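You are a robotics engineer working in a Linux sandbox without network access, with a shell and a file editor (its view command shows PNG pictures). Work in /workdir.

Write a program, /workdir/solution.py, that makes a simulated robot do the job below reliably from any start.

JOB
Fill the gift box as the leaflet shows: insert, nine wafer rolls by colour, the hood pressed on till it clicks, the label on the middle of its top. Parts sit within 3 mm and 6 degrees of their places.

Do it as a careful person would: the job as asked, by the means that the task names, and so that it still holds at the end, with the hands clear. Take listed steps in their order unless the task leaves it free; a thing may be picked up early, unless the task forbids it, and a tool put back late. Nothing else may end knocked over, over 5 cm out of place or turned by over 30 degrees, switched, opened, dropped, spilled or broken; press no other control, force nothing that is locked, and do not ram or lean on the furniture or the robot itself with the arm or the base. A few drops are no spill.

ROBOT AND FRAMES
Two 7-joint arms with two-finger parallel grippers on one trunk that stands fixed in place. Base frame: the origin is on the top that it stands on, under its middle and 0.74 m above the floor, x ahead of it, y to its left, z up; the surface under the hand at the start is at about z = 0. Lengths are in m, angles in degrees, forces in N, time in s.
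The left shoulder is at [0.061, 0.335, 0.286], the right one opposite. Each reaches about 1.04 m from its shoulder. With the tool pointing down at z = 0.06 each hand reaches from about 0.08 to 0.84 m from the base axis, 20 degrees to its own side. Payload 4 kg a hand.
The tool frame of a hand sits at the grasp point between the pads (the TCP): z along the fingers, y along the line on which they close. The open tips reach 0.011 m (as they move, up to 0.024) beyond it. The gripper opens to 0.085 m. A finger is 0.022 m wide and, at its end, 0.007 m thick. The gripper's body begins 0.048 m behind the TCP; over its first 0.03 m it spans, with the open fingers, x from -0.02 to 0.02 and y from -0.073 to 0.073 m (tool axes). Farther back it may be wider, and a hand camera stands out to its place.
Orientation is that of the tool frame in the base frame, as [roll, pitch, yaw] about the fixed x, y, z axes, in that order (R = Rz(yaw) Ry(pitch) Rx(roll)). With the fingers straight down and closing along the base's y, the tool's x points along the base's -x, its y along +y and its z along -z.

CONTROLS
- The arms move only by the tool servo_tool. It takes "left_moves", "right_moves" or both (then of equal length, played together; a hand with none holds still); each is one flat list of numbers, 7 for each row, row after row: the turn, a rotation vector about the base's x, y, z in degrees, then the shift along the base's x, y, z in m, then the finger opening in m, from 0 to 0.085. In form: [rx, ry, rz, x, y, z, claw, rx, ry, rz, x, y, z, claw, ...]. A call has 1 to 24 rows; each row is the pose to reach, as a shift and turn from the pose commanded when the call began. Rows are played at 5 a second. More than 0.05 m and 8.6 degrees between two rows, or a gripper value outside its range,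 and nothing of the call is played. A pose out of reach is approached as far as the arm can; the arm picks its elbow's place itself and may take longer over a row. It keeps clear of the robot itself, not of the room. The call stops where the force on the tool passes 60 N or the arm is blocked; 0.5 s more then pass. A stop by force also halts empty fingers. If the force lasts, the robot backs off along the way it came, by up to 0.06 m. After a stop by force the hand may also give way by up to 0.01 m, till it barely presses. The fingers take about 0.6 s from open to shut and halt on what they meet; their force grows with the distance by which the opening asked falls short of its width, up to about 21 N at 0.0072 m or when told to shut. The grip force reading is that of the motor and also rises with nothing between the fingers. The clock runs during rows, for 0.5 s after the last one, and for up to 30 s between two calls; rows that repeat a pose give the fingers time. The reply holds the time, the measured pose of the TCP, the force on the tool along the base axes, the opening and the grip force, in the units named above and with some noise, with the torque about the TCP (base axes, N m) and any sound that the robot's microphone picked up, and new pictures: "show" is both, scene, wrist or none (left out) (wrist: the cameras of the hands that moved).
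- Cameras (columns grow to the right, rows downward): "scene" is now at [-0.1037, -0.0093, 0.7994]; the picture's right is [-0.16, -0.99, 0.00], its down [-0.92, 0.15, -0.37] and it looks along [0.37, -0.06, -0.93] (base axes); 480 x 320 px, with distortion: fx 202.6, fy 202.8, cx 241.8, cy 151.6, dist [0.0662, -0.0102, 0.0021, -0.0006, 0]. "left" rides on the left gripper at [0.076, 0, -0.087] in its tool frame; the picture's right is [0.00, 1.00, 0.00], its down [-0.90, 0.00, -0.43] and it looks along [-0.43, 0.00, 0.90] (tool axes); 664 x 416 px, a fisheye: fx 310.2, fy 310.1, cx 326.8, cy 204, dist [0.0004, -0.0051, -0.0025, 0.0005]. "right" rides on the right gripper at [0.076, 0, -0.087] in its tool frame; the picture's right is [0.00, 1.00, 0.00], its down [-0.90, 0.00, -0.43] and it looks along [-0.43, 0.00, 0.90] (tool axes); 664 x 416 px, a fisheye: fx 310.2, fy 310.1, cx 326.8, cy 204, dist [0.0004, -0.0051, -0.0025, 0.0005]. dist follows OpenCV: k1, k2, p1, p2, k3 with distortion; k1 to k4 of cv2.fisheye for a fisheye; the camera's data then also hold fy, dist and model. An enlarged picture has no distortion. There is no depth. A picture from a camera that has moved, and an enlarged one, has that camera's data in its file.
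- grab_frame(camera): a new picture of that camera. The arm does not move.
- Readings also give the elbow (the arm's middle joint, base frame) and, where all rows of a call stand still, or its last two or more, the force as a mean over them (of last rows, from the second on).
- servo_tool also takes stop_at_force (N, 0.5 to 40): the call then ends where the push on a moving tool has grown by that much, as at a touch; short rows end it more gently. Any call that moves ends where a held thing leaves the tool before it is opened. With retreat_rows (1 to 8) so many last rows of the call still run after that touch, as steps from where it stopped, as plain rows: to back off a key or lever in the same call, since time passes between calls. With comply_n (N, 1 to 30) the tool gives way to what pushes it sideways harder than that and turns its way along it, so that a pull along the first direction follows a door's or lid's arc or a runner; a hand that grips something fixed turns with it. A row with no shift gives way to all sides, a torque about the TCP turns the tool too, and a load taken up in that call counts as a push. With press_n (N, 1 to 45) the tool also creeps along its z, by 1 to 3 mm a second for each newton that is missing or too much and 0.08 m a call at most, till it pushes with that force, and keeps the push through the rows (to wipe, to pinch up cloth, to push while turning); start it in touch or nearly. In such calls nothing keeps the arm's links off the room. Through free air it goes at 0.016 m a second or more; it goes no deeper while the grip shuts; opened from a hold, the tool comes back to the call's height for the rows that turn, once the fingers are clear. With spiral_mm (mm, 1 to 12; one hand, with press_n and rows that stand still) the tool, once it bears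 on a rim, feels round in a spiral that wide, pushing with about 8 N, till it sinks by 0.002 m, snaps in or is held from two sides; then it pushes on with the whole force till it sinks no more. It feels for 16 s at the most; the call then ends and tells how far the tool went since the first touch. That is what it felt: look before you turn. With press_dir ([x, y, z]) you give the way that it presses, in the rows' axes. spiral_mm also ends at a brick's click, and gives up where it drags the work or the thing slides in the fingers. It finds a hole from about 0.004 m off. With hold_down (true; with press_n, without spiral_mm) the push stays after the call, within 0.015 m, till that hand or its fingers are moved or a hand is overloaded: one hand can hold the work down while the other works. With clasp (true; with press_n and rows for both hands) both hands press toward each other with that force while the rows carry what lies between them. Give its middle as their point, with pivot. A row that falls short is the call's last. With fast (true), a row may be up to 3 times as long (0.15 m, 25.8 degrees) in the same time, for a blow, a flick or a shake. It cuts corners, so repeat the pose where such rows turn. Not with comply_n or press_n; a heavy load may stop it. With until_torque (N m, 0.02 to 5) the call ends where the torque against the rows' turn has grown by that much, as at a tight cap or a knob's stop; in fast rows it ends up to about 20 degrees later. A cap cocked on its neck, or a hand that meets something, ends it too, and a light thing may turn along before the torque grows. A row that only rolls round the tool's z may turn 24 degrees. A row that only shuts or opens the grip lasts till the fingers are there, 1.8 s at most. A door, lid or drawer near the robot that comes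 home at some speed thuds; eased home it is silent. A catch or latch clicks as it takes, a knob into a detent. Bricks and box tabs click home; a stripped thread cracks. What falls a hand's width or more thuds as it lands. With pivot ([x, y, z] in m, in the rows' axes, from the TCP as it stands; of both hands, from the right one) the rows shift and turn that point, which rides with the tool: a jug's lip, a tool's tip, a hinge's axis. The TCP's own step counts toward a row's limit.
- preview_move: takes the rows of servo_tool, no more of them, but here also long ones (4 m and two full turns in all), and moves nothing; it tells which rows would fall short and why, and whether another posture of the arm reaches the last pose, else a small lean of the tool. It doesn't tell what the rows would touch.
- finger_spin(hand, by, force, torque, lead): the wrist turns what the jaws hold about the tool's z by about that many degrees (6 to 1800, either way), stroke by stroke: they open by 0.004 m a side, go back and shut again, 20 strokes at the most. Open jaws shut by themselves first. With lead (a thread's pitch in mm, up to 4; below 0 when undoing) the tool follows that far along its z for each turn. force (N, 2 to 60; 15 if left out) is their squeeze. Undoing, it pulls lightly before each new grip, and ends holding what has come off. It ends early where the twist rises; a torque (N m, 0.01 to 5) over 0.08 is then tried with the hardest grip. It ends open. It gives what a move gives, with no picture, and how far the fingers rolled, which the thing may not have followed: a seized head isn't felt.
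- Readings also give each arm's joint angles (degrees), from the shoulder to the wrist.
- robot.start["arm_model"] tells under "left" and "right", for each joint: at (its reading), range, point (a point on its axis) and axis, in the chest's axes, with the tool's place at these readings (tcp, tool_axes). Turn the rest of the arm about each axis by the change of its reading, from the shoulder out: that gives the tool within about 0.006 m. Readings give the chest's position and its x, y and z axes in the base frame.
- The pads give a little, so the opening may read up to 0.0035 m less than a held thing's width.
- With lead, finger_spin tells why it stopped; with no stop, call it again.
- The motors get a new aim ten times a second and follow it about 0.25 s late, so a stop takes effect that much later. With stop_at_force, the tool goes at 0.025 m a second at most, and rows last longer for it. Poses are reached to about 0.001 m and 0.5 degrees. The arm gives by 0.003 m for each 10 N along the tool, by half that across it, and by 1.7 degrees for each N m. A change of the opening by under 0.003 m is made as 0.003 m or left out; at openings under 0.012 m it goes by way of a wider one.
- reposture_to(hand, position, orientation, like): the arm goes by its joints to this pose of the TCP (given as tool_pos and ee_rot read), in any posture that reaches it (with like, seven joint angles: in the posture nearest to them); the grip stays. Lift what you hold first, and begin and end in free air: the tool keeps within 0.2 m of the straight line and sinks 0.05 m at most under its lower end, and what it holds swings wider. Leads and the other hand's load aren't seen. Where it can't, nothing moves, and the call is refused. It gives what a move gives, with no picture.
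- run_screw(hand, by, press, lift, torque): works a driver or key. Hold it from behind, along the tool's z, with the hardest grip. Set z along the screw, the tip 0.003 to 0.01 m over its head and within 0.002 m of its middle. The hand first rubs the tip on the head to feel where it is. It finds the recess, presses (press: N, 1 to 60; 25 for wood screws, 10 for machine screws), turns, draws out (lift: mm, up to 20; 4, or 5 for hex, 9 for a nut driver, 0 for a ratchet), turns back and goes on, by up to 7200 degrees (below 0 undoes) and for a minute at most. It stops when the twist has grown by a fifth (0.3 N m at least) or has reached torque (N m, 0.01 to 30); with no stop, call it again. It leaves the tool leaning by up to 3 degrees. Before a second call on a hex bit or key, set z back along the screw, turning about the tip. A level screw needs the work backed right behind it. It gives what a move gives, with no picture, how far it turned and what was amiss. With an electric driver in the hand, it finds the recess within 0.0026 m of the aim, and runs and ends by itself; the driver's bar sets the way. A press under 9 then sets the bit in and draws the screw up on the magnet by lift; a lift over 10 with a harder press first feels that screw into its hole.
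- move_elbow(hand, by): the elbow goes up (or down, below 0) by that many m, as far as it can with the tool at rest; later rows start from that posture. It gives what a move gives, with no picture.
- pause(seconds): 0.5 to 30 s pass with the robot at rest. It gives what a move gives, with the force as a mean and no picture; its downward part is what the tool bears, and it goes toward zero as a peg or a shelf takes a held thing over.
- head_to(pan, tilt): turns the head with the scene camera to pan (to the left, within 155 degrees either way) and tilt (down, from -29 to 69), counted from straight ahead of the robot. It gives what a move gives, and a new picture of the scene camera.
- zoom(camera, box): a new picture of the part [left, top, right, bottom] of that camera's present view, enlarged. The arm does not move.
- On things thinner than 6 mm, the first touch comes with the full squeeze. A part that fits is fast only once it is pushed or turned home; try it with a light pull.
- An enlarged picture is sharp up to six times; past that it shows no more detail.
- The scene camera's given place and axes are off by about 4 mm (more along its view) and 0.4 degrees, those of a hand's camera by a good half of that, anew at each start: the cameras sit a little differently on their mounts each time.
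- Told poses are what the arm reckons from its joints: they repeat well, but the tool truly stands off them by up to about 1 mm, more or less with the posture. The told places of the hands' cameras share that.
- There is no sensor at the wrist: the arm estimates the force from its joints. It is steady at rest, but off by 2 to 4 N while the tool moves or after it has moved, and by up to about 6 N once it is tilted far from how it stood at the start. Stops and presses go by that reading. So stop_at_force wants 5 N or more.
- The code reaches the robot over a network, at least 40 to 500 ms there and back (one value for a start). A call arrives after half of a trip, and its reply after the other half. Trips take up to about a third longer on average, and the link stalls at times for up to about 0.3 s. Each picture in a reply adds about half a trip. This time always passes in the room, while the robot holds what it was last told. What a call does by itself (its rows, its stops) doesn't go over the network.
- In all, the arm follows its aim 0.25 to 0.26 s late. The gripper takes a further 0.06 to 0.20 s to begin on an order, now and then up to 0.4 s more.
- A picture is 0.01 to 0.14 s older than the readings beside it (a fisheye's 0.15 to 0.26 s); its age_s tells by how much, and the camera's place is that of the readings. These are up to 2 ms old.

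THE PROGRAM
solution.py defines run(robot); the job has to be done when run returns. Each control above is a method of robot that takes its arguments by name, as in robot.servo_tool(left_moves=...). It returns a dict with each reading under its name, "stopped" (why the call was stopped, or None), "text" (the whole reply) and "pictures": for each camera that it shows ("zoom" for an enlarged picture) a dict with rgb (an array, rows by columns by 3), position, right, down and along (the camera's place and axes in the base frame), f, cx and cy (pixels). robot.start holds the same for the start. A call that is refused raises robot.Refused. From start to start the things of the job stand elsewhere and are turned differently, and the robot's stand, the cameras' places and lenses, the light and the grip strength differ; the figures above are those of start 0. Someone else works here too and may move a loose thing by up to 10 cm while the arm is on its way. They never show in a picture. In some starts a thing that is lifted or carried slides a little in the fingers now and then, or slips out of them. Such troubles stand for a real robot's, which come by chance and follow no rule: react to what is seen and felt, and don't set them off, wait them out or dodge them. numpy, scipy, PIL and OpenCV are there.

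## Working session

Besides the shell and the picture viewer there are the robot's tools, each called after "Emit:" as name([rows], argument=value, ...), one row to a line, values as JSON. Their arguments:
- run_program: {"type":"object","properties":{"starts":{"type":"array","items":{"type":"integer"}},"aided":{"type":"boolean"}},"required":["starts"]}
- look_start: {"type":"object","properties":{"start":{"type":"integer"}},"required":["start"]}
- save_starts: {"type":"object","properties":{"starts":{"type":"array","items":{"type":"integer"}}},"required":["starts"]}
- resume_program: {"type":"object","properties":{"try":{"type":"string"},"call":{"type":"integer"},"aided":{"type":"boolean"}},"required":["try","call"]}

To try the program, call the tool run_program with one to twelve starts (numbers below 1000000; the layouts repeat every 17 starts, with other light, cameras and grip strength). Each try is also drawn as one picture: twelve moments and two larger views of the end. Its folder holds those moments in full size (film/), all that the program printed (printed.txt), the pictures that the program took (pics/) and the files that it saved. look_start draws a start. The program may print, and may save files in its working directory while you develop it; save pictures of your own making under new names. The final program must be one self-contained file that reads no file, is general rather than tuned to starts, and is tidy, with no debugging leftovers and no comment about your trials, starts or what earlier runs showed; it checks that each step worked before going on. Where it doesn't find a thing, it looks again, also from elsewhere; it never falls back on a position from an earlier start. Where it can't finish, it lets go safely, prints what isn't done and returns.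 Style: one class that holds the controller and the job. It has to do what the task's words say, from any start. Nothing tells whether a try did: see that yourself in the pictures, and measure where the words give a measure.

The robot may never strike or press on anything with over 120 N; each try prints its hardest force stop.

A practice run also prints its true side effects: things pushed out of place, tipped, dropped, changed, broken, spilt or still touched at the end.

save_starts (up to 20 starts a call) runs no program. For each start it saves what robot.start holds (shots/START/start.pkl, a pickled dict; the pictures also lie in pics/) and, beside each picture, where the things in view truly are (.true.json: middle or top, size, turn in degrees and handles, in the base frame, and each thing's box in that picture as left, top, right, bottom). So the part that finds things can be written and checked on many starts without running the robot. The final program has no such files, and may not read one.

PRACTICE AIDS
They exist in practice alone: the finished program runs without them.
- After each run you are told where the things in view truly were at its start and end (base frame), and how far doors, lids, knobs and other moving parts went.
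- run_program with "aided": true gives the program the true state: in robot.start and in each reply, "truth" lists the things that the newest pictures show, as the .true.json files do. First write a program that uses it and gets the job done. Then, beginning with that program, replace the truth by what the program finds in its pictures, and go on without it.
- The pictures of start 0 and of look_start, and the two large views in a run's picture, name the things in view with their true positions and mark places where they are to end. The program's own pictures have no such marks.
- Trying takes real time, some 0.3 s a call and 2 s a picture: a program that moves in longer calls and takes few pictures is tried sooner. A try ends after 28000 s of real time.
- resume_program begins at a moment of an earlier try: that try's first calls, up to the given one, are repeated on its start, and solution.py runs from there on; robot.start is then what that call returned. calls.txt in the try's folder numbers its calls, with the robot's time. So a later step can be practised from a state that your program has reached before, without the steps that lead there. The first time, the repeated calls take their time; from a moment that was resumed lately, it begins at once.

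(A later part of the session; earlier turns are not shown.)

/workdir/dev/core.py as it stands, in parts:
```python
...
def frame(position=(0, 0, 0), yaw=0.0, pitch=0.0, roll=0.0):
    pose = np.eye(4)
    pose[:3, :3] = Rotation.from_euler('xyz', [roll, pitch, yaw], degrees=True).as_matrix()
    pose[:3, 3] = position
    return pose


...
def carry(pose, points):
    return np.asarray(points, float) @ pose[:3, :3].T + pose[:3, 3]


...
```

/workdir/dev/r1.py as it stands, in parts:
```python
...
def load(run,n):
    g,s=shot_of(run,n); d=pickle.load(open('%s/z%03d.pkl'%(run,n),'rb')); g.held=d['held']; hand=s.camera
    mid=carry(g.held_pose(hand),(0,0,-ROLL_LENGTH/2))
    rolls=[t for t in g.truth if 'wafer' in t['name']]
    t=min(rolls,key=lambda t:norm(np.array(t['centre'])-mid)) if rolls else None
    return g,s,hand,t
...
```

```bash
cd /workdir && cat > /tmp/t6.py <<'EOF'
import os, sys; sys.argv=sys.argv[:1]
exec(open('dev/rp.py').read())
def rel(T):
    d={t['name']:t for t in T or []}
    if 'gift box base' in d and 'holed insert' in d:
        I=frame([*d['holed insert']['centre'][:2],0],d['holed insert']['yaw']); return carry(inv(I),d['gift box base']['centre'])[:2]*1000
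rows=[]
for run in sorted(glob.glob('runs/05[012]_*')):
    f=sorted(glob.glob(run+'/s*_place_label.pkl'))
    if not f: continue
    s=pickle.load(open(f[0],'rb')); b=(inv(s['at']['insert'])@s['at']['base'])[:2,3]*1000
    seq={'early':[],'late':[],'hood':[]}
    for z in sorted(glob.glob(run+'/z*.pkl')):
        d=pickle.load(open(z,'rb'))
        if 'insert' in d['done'] and rel(d['truth']) is not None:
            if len(d['filled'])<2: seq['early'].append(rel(d['truth']))
            elif 'hood' in d['done']: seq['hood'].append(rel(d['truth']))
            elif len(d['filled'])>=7: seq['late'].append(rel(d['truth']))
    rows.append([int(run.split('start')[1]),*b,*np.mean(seq['early'],0),*np.mean(seq['late'],0),*np.mean(seq['hood'],0)])
rows=np.array(rows); np.set_printoptions(precision=1)
for n,i in (('early',3),('late',5),('hood',7)): e=rows[:,1:3]-rows[:,i:i+2]; print(n,'rms',np.sqrt((e**2).mean(0)).round(2).tolist(),'max',abs(e).max(0))
print(rows[np.argsort(-abs(rows[:,1]-rows[:,7]))][:8])
EOF
python /tmp/t6.py
```

```text
early rms [0.64, 0.41] max [1.3 0.7]
late rms [0.64, 0.55] max [1.5 1.3]
hood rms [0.82, 0.41] max [2.1 0.9]
[[  68.     1.    -0.1   -0.    -0.     0.     0.    -1.    -0.4]
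 [  63.    -1.8    0.4   -1.     0.2   -0.8    1.1   -0.1    0.6]
 [  51.     1.     0.3    0.5    0.9    0.4    0.9   -0.6    0.8]
 [  50.     0.6    0.1   -0.    -0.    -0.    -0.    -0.7    0.3]
 [  57.    -0.1    0.3    0.     0.     0.     0.     1.2    0.4]
 [1008.    -0.1    0.7    0.     0.     0.     0.     1.     0.9]
 [  44.     1.1    0.2    1.     0.     1.    -0.7    0.     0. ]
 [  48.     0.4    0.6   -0.6    0.3   -1.1    0.5   -0.6   -0.1]]
```

```bash
cd /workdir && ls && wc -l dev/parts/*.py
```

```text
dev
pics
runs
shots
solution.py
start0
  157 dev/parts/a_head.py
  309 dev/parts/b_motion.py
  344 dev/parts/c_vision.py
  833 dev/parts/d_job.py
 1643 total
```

```bash
cd /workdir && cat dev/parts/a_head.py dev/parts/b_motion.py
```

```text
"""Fill the wafer gift box: insert, nine rolls, hood, label.

The head camera finds the things, and each hand's own camera measures them again from close by.
Poses are 4 x 4 matrices in the base frame; a thing's origin is the middle of its underside.
"""
from contextlib import suppress
from itertools import product
from types import SimpleNamespace

import cv2
import numpy as np
from numpy.linalg import inv, norm
from scipy.ndimage import gaussian_filter1d
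from scipy.optimize import least_squares
from scipy.spatial.distance import cdist
from scipy.spatial.transform import Rotation

HANDS = ('left', 'right')
OTHER = {'left': 'right', 'right': 'left'}

# The parts: length, width and height.
SIZE = {'base': (0.173, 0.060, 0.020), 'insert': (0.160, 0.0472, 0.030), 'hood': (0.173, 0.060, 0.086),
        'rack': (0.160, 0.150, 0.030), 'block': (0.070, 0.060, 0.046), 'leaflet': (0.420, 0.190, 0.265)}
SEAT = {'insert': 0.004, 'hood': 0.010}          # heights at which these rest on the base
ROLL_RADIUS, ROLL_BORE, ROLL_LENGTH, ROLL_TOP = 0.0072, 0.0041, 0.085, 0.090
HOLE_RADIUS, LABEL_RADIUS = 0.0088, 0.024
HOLES = np.array([(0.016 * (i - 4), 0.0118 if i % 2 else -0.0118) for i in range(9)])
SLOTS = np.array(list(product((-0.052, 0, 0.052), (-0.05, 0, 0.05))))
LABEL_ON_BLOCK = (0, -0.025, 0.0463)

# The leaflet's steps 3 to 5: the holes, counted along the insert, that each colour goes into.
FILLING = {'pink': (0, 3, 5, 8), 'chocolate': (2, 6), 'green': (1, 4, 7)}

# How a part goes onto the base: its leading end's shift along the base and height over its seat, and its tilt.
DIP = {'insert': ((-0.003, 0.021, 3.5), (-0.003, 0.011, 3.5), (0.0025, 0.011, 3.5), (0.0015, 0.011, 0), (0.0015, 0.0008, 0)),
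       'hood': ((0.003, 0.016, 3.5), (0.003, 0.005, 3.5), (-0.003, 0.005, 3.5), (-0.0021, 0.005, 0), (-0.0021, 0.002, 0))}

ROLL_SHOWS = 0.0555                              # a seated roll stands so high above the insert
ROLL_GRIPS = (0.0144, 0.0142)                    # openings to try on a roll, which a harder grip dents
SQUEEZE = 0.003                                  # the opening asked lies so far under a part's width
LABEL_TILT = 20                                  # the fingers hold the label at this angle to the level
LABEL_FOLD = 0.008                               # it bends so far from its middle
LABEL_DROOP = 0.0024                             # and hangs about so far under the fingers' plane
SURE = {'base': 0.55, 'insert': 0.5, 'hood': 0.35, 'rack': 0.6, 'block': 0.55}   # least scores of a find

OPEN = 0.085
DOWN = np.diag([-1.0, 1.0, -1.0, 1.0])           # fingers down, closing along y, the camera toward -x
FINGERS = 72                                     # so many of a hand's balls stand for its fingers
CEILING = 0.10                                   # nothing on the table but the leaflet is higher
PARK = {'left': ((0.27, 0.51, 0.35), 220), 'right': ((0.32, -0.34, 0.35), 180)}

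# Weights on a picture's three tones (red, yellow, light).
WARM, LIGHT, BLUE = np.array([1, 1, 0]), np.array([0, 0, 1]), np.array([-1 / 3, -2 / 3, 1])
HUE = {'pink': np.array([1, -0.3, 0]), 'chocolate': np.array([1.5, -0.4, 0]), 'green': np.array([-0.7, 0.7, 0])}


def frame(position=(0, 0, 0), yaw=0.0, pitch=0.0, roll=0.0):
    pose = np.eye(4)
    pose[:3, :3] = Rotation.from_euler('xyz', [roll, pitch, yaw], degrees=True).as_matrix()
    pose[:3, 3] = position
    return pose


def twist(six):
    """The pose with this shift and rotation vector (radians)."""
    pose = np.eye(4)
    pose[:3, :3] = cv2.Rodrigues(np.array(six[3:], float))[0]
    pose[:3, 3] = six[:3]
    return pose


def carry(pose, points):
    return np.asarray(points, float) @ pose[:3, :3].T + pose[:3, 3]


def shifted(pose, by):
    return twist([*by, 0, 0, 0]) @ pose


def raised(pose, by):
    return shifted(pose, (0, 0, by))


def yaw_of(pose):
    return np.degrees(np.arctan2(pose[1, 0], pose[0, 0]))


def apart(a, b):
    """Distance (m) and angle (degrees) between two poses."""
    cosine = (np.trace(a[:3, :3].T @ b[:3, :3]) - 1) / 2
    return norm(a[:3, 3] - b[:3, 3]), np.degrees(np.arccos(np.clip(cosine, -1, 1)))


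def blend(a, b, share):
    """The pose part of the way from a to b."""
    turn = cv2.Rodrigues(b[:3, :3] @ a[:3, :3].T)[0].ravel()
    pose = twist([0, 0, 0, *(share * turn)]) @ a
    pose[:3, 3] = a[:3, 3] + share * (b[:3, 3] - a[:3, 3])
    return pose


def chain(start, end, radius, count):
    """A row of balls (x, y, z, radius)."""
    share = np.arange(count)[:, None] / (count - 1)
    return np.array([*start, radius]) * (1 - share) + np.array([*end, radius]) * share


def moved(pose, balls):
    return np.c_[carry(pose, balls[:, :3]), balls[:, 3]]


def clearance(balls, pose, half):
    """The least distance between these balls and a box with this middle and these half sizes."""
    beyond = abs((balls[:, :3] - pose[:3, 3]) @ pose[:3, :3]) - half
    return (norm(np.maximum(beyond, 0), axis=1) + np.minimum(beyond.max(1), 0) - balls[:, 3]).min()


def between(balls, others):
    """The least distance between two sets of balls."""
    return (cdist(balls[:, :3], others[:, :3]) - balls[:, 3:] - others[:, 3]).min()


def cheapest(choices):
    """The choice, of (cost, ...) tuples, that costs least."""
    return min(choices, key=lambda choice: choice[0])


def ramp(values, low, high):
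    return np.clip((values - low) / (high - low), 0, 1)


def arc(centre, radius, start=0.0, end=345.0, count=24):
    """Points and tangents of a level arc."""
    angle = np.radians(np.linspace(start, end, count))
    x, y = np.cos(angle), np.sin(angle)
    return np.c_[x, y, 0 * x] * radius + centre, np.c_[-y, x, 0 * x] * np.sign(end - start)


def line(start, end, count):
    """Points and tangents of a straight edge."""
    way = np.subtract(end, start, dtype=float)
    return np.linspace(start, end, count), np.tile(way / norm(way), (count, 1))


def sides(length, width, profile, eye, sense=1):
    """The four outermost (sense -1: innermost) edges, seen from eye, of sides through (inset, height)."""
    profile, edges = np.array(profile), []
    for out, half, run in (((1, 0), length, width), ((0, 1), width, length),
                           ((-1, 0), length, width), ((0, -1), width, length)):
        reach = half / 2 - profile[:, 0]
        best = np.argmax(sense * (reach - eye[:2] @ out) / (eye[2] - profile[:, 1]))
        middle = np.array([*np.multiply(out, reach[best]), profile[best, 1]])
        way = np.array([-out[1], out[0], 0]) * sense * (run / 2 - 0.005)
        edges.append(line(middle - way, middle + way, int(8 + 130 * run)))
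    return edges


class GiftBox:
    """The controller and the job. A step that can't go on raises RuntimeError."""

    def __init__(self, robot):
        self.robot = robot
        self.reading = dict(robot.start)
        self.lens = dict(robot.start['pictures'])
        self.mount = {hand: inv(self.tool(hand)) @ self.camera_pose(self.lens[hand]) for hand in HANDS}
        self.trim = {camera: np.eye(4) for camera in self.lens}
        self.table_tone = {}
        self.arm = {hand: self.straighten(robot.start['arm_model'][hand]) for hand in HANDS}
        self.claw = {hand: min(self.reading[hand + '_finger_gap'], OPEN) for hand in HANDS}
        self.aim = {hand: self.tool(hand)[:3, 3] for hand in HANDS}
        self.load = {hand: np.zeros((0, 4)) for hand in HANDS}
        self.held = dict.fromkeys(HANDS)
        self.clicked = self.peeled = False
        self.at = {}
        self.homes = {}
        self.shunned = []
        self.calibrated = set()
        self.done = []
        self.filled = set()
        self.stock = []
        self.errand = None

    # ------------------------------------------------------------------ the arms' geometry

    def tool(self, hand):
        roll, pitch, yaw = self.reading[hand + '_ee_rot']
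        return frame(self.reading[hand + '_tool_pos'], yaw, pitch, roll)

    def joints(self, hand):
        return np.array(self.reading[hand + '_joint angles'], float)

    def straighten(self, model):
        """The arm's points, axes and tool with every joint at zero, when it stands straight up."""
        points = np.array([*model['point'], model['tcp']]) + self.reading['chest position']
        axes, tool = np.array(model['axis'], float), np.array(model['tool_axes']).T
        axes /= norm(axes, axis=1, keepdims=True)
        for i in range(6, -1, -1):
            turn = cv2.Rodrigues(-np.radians(model['at'][i]) * axes[i])[0]
            points[i + 1:] = (points[i + 1:] - points[i]) @ turn.T + points[i]
            axes[i + 1:], tool = axes[i + 1:] @ turn.T, turn @ tool
        return SimpleNamespace(points=points, axes=axes, tool=Rotation.from_matrix(tool).as_matrix(),
                               limits=np.array(model['range']), shoulder=np.r_[points[0, :2], points[1, 2]])

    def forward(self, hand, joints):
        """The elbow's place and the tool's pose at these joint angles."""
        arm = self.arm[hand]
        points, tool = arm.points.copy(), np.eye(4)
        tool[:3, :3] = arm.tool
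        for i in range(6, -1, -1):
            turn = cv2.Rodrigues(np.radians(joints[i]) * arm.axes[i])[0]
            points[i + 1:] = (points[i + 1:] - points[i]) @ turn.T + points[i]
            tool[:3, :3] = turn @ tool[:3, :3]
        tool[:3, 3] = points[7]
        return points[3], tool

    def inverse(self, hand, pose):
        """Joint angles for a pose, with the elbow straight above the line from shoulder to wrist."""
        arm = self.arm[hand]
        upper, fore, wrist = np.diff(arm.points[1::2, 2])
        aside = arm.points[5, 1] - arm.points[0, 1]
        x, y, z = pose[:3, 3] - wrist * pose[:3, 2] - arm.shoulder
        out = np.sqrt(max(x * x + y * y - aside * aside, 1e-9))
        cosine = (out * out + z * z - upper * upper - fore * fore) / (2 * upper * fore)
        if abs(cosine) > 0.96 or out < 0.06:
            return []
        swing, bend = np.arctan2(y, x) - np.arctan2(aside, out), np.arccos(cosine)
        lean = np.arctan2(out, z) - np.arctan2(fore * np.sin(bend), upper + fore * cosine)
        rest = frame(yaw=np.degrees(swing), pitch=np.degrees(lean + bend))[:3, :3].T @ pose[:3, :3] @ arm.tool.T
        a, b, c = np.arctan2(rest[1, 2], rest[0, 2]), np.arccos(np.clip(rest[2, 2], -1, 1)), np.arctan2(rest[2, 1], -rest[2, 0])
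        answers = [(np.degrees([swing, lean, 0, bend, *twists]) * np.round(arm.axes.sum(1)) + 180) % 360 - 180
                   for twists in ((a, b, c), (a + np.pi, -b, c + np.pi))]
        margin = np.array([20, 5, 0, 3, 10, 4, 4])
        return [q for q in answers if (q > arm.limits[:, 0] + margin).all() and (q < arm.limits[:, 1] - margin).all()]

    def tip(self, claw):
        """How far the finger tips reach beyond the TCP at this opening."""
        return np.interp(claw, (0.016, 0.047, 0.06, OPEN), (0.024, 0.0213, 0.019, 0.011))

    def pinch(self, place, yaw, lean, claw):
        """The tool pose with the finger tips at a place, the wrist leaning toward the camera's side."""
        return place @ frame(yaw=yaw, pitch=-lean) @ DOWN @ frame((0, 0, -self.tip(claw)))

    def hand_balls(self, claw):
        """Balls that cover the hand in the tool frame: first the fingers, then links, body, camera and wrist."""
        tip, half = self.tip(claw), claw / 2
        knuckle = np.array([np.interp(claw, (0, 0.047, OPEN), (0.0555, 0.0615, 0.062)), -0.064 - 0.28 * claw])
        fingers, links = [], []
        for side in (-1, 1):
            for x in (-1, 0, 1):
                fingers += [chain((0.007 * x, side * (half + 0.004), tip - 0.003), (0.007 * x, side * (half + 0.004), tip - 0.036), 0.0042, 7),
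                            chain((0.004 * x, side * (half + 0.008), tip - 0.012), (0.004 * x, side * (half + 0.008), tip - 0.045), 0.006, 5)]
            for x in (-0.008, 0.008):
                joint = (x, side * (half + 0.026), tip - 0.049)
                links += [chain(joint, (x, side * knuckle[0], knuckle[1]), 0.0075, 6),
                          chain((1.4 * x, side * (half + 0.009), tip - 0.045), (1.4 * x, side * 0.013, -0.08), 0.008, 5)]
        body = [(0, 0, -0.075, 0.03), (0, 0, -0.1, 0.042), (0, 0, -0.13, 0.042), (0.076, 0, -0.098, 0.021),
                (0.05, 0, -0.113, 0.015), (-0.042, 0, -0.102, 0.027), (0.052, -0.025, -0.153, 0.026), (0.052, 0.025, -0.153, 0.026)]
        return np.concatenate(fingers + links + [body, chain((0, 0, -0.17), (0, 0, -0.31), 0.047, 4)])

    def arm_balls(self, hand, joints, claw):
        """Balls that cover the load, the hand and the arm, in that order."""
        elbow, tool = self.forward(hand, joints)
        shoulder = self.arm[hand].shoulder
        return np.r_[moved(tool, np.r_[self.load[hand], self.hand_balls(claw)]),
                     chain(carry(tool, (0, 0, -0.31)), elbow, 0.05, 6),
                     chain(elbow, 0.6 * shoulder + 0.4 * elbow, 0.055, 5)]

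    def obstacles(self):
        """Boxes to keep clear of: the pose of each one's middle, and its half sizes."""
        boxes = {'table': (frame((0, 0, -1)), (3, 3, 1)), 'mast': (frame((-0.02, 0, 0)), (0.06, 0.035, 0.9))}
        for hand, yaw in product(HANDS, (0, 45, 90, 135)):
            boxes[hand, yaw] = (frame(self.arm[hand].shoulder * (1, 1, 0), yaw), (0.061, 0.0253, 0.33))
        for name in ('base', 'insert', 'hood', 'rack', 'block'):
            if name in self.at:
                boxes[name] = (self.at[name], np.multiply(SIZE[name], (0.5, 0.5, 1)))
        if any(self.stock):
            boxes['stock'] = (self.at['rack'], (0.061, 0.061, ROLL_TOP))
        if self.filled:
            boxes['filling'] = (self.at['base'], (0.075, 0.023, ROLL_TOP))
        if 'leaflet' in self.at:
            slope = self.at['leaflet'] @ frame((0, -0.107, 0), roll=-22) @ frame((0, 0.04, 0))
            boxes['leaflet'] = (slope, (0.222, 0.04, 0.3))
            boxes['shelf'] = (self.at['leaflet'] @ frame((0, 0.35, 1.2)), (2, 0.48, 0.48))
        else:
            boxes['leaflet'] = (frame((0.9, 0, 0)), (0.5, 1, SIZE['leaflet'][2]))
        # The room's side wall isn't measured, so the arms stay near the things and their own stands.
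        edge = min([-0.49] + [pose[1, 3] - 0.3 for name, pose in self.at.items() if name == 'rack'])
        boxes['wall'] = (frame((0, edge - 1, 0)), (3, 1, 3))
        return boxes

    def gaps(self, hand, joints, claw, touch=(), rival=None):
        """The arm's distance from each obstacle and from the other arm. Fingers and load may touch some."""
        balls, near = self.arm_balls(hand, joints, claw), len(self.load[hand]) + FINGERS
        gaps = [clearance(balls[near:] if name in touch else balls, *box) for name, box in self.obstacles().items()]
        other = OTHER[hand]
        rival = self.arm_balls(other, self.joints(other), self.claw[other]) if rival is None else rival
        return np.array(gaps + [between(balls, rival[len(self.load[other])::2])])

    def posture(self, hand, pose, claw, touch=(), rival=None):
        """The best joint angles for a pose, after a cost that grows as reach and room get tight."""
        best = (np.inf, None)
        for joints in self.inverse(hand, pose):
            gaps = self.gaps(hand, joints, claw, touch, rival)
            cost = 40 * (ramp(gaps, 0.04, 0) ** 2).sum() + 1000 * (gaps < 0.002).sum() + 0.04 * abs(joints[4]) \
                + 0.5 * max(0, 25 - abs(joints[5])) + 0.5 * max(0, 45 - joints[3]) + 0.5 * max(0, joints[3] - 136) \
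                + 0.3 * max(0, abs(joints[6]) - 160)
            if cost < best[0]:
                best = (cost, joints)
        return best

    def aloft(self, hand, pose, claw):
        """The pose, raised till hand and load pass over everything on the table."""
        balls = moved(pose, np.r_[self.load[hand], self.hand_balls(claw)])
        return raised(pose, max(0, CEILING + 0.025 - (balls[:, 2] - balls[:, 3]).min()))

    def effort(self, hand, pose, claw, touch=(), rival=None, rise=0.12):
        """The cost of working at a pose that is approached from straight above."""
        cost, joints = self.posture(hand, pose, claw, touch, rival)
        if joints is None:
            return np.inf
        above = [q for q in self.inverse(hand, raised(pose, rise)) if abs(q - joints).max() < 70]
        failed = sum(side == hand and norm((pose - other)[:2, 3]) < 0.025 and apart(pose, other)[1] < 12
                     for side, other in self.shunned)
        return cost + 60 * failed + (0 if above else np.inf)

    # ------------------------------------------------------------------ moving

    def call(self, control, **arguments):
        reply = getattr(self.robot, control)(**arguments)
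        self.reading.update(reply)
        self.clicked |= any(text.startswith('heard') and ('snap' in text or 'click' in text)
                            for text in reply['text'].splitlines())
        return reply

    def commanded(self, hand):
        """The pose from which the robot counts the next rows."""
        pose = self.tool(hand)
        pose[:3, 3] = self.aim[hand]
        return pose

    def move(self, hand, *poses, claw=None, step=0.035, rest=2, **options):
        """Take the tool through poses in straight lines. Returns why it stopped short, or None."""
        self.claw[hand] = self.claw[hand] if claw is None else claw
        path = [self.commanded(hand)]
        for pose in poses:
            distance, angle = apart(path[-1], pose)
            count = int(max(distance / step, angle / 7)) + 1
            path += [blend(path[-1], pose, (i + 1) / count) for i in range(count)]
        path += [path[-1]] * rest
        for first in range(0, len(path) - 1, 24):
            start, rows = path[first], []
            for pose in path[first + 1:first + 25]:
                rows += [*Rotation.from_matrix(pose[:3, :3] @ start[:3, :3].T).as_rotvec(degrees=True),
                         *(pose[:3, 3] - start[:3, 3]), self.claw[hand]]
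            reply = self.call('servo_tool', **{hand + '_moves': [float(v) for v in rows]}, **options)
            if reply['stopped']:
                break
        astray = reply['stopped'] or 'press_n' in options or apart(path[-1], self.tool(hand))[0] > 0.0012
        self.aim[hand] = (self.tool(hand) if astray else path[-1])[:3, 3]
        return reply['stopped']

    def glide(self, hand, *poses, **options):
        """A move through free air, which has to arrive."""
        stopped = self.move(hand, *poses, **options)
        if stopped or (poses and apart(self.tool(hand), poses[-1])[0] > 0.006):
            raise RuntimeError(f'the {hand} hand did not get through: {stopped or "out of reach"}')

    def grip(self, hand, claw):
        return self.move(hand, claw=claw, rest=5)

    def rise(self, hand):
        high = self.aloft(hand, self.tool(hand), self.claw[hand])
        if apart(high, self.tool(hand))[0] > 0.004:
            self.glide(hand, high, step=0.025, rest=0)

    def swing(self, hand, pose, joints, splits=2):
        """Go by the joints to a pose: in halves if the robot refuses the whole way, and at last by the servo."""
        angles = Rotation.from_matrix(pose[:3, :3]).as_euler('xyz', degrees=True)
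        try:
            reply = self.call('reposture_to', hand=hand, position=pose[:3, 3].tolist(),
                              orientation=angles.tolist(), like=joints.tolist())
        except self.robot.Refused:
            if not splits:
                way = np.linspace(self.joints(hand), joints, 6)[1:-1]
                return self.glide(hand, *[self.forward(hand, stage)[1] for stage in way], pose)
            halfway = (self.joints(hand) + joints) / 2
            self.swing(hand, self.forward(hand, halfway)[1], halfway, splits - 1)
            return self.swing(hand, pose, joints, splits - 1)
        self.aim[hand] = (self.tool(hand) if reply['stopped'] else pose)[:3, 3]
        if reply['stopped']:
            raise RuntimeError(f'the {hand} arm was stopped: {reply["stopped"]}')

    def headroom(self, hand, route, least):
        """The least room on a way through these joint angles; what is near at its start may stay so."""
        room, grace = np.inf, np.maximum(0.02 - self.gaps(hand, route[0], self.claw[hand]), 0)
        for start, end in zip(route, route[1:]):
            for joints in np.linspace(start, end, int(abs(end - start).max() / 8) + 3)[1:]:
                balls = self.arm_balls(hand, joints, self.claw[hand])
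                room = min(room, (self.gaps(hand, joints, self.claw[hand]) + grace).min(),
                           (balls[:, 2] - balls[:, 3]).min() - CEILING + 0.01)
                if room < least:
                    return room
        return room

    def routes(self, hand, pose, like):
        """Ways to a pose as lists of stops (pose, joint angles): the direct one first, then detours.

        With a load, which may slip, detours that stay low come first.
        """
        def stop_at(place, near):
            answers = self.inverse(hand, place)
            return (place, min(answers, key=lambda q: abs(q - near).sum())) if answers else None

        here, now, goal = self.tool(hand), self.joints(hand), stop_at(pose, like)
        if goal is None:
            raise RuntimeError(f'the {hand} arm does not reach')
        yield [goal]
        way, chance = goal[1] - now, np.random.default_rng(0)
        middles = [now + way * (*[share] * 6, turned) for share, turned in product((0.5, 0.25, 0.75, 1, 0), (0, 1, 0.5))]
        middles += [np.array([now[0] + share * way[0], 0, 0, 85, 0, 90, np.clip(now[6] + share * way[6] + turn, -170, 170)])
                    for share, turn in product((0.5, 0.2, 0.8), (0, 90, -90))]
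        middles += list(now + chance.uniform(0, 1, (200, 7)) * way + chance.normal(0, (25, 15, 0, 15, 10, 10, 0), (200, 7)))
        detours = [(self.forward(hand, middle)[1], middle) for middle in middles]
        for place, middle in detours[:60] if self.held[hand] else ():
            yield [stop_at(raised(place, max(here[2, 3], pose[2, 3]) + 0.005 - place[2, 3]), middle), goal]
        for by in (0.05, 0.12, 0.22):
            yield [stop_at(raised(here, by), now), stop_at(raised(pose, by), like), goal]
        yield from ([stop_at(place, middle), goal] for place, middle in detours if place[2, 3] < 0.55)

    def travel(self, hand, pose, like):
        """Go by the joints to a pose high over the table, by a detour where the direct way is tight."""
        best = (0, None)
        for route in filter(all, self.routes(hand, pose, like)):
            room = self.headroom(hand, [self.joints(hand)] + [joints for _, joints in route], best[0] + 0.003)
            if room > best[0] + 0.003:
                best = (room, route)
            if best[0] > 0.015:
                break
        if best[1] is None:
            raise RuntimeError(f'the {hand} arm has no free way')
        for place, joints in best[1]:
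            self.swing(hand, place, joints)

    def go(self, hand, pose, claw=None, touch=()):
        """Up, over and down to a pose. One that the hand does not get to is shunned in later plans."""
        claw = self.claw[hand] if claw is None else claw
        joints = self.posture(hand, pose, claw, touch)[1]
        self.shunned.append((hand, pose))
        if joints is None:
            raise RuntimeError(f'the {hand} arm does not reach')
        self.rise(hand)
        if abs(claw - self.claw[hand]) > 0.003:
            self.move(hand, claw=claw, rest=1)
        self.travel(hand, self.aloft(hand, pose, claw), joints)
        self.glide(hand, pose, step=0.025)
        self.shunned.pop()

    def parked(self, hand):
        """Balls that cover the arm in its parking place."""
        return self.arm_balls(hand, self.inverse(hand, frame(*PARK[hand]) @ DOWN)[0], OPEN)

    def park(self, hand):
        pose = frame(*PARK[hand]) @ DOWN
        if apart(self.tool(hand), pose)[0] > 0.02:
            self.go(hand, pose)
```

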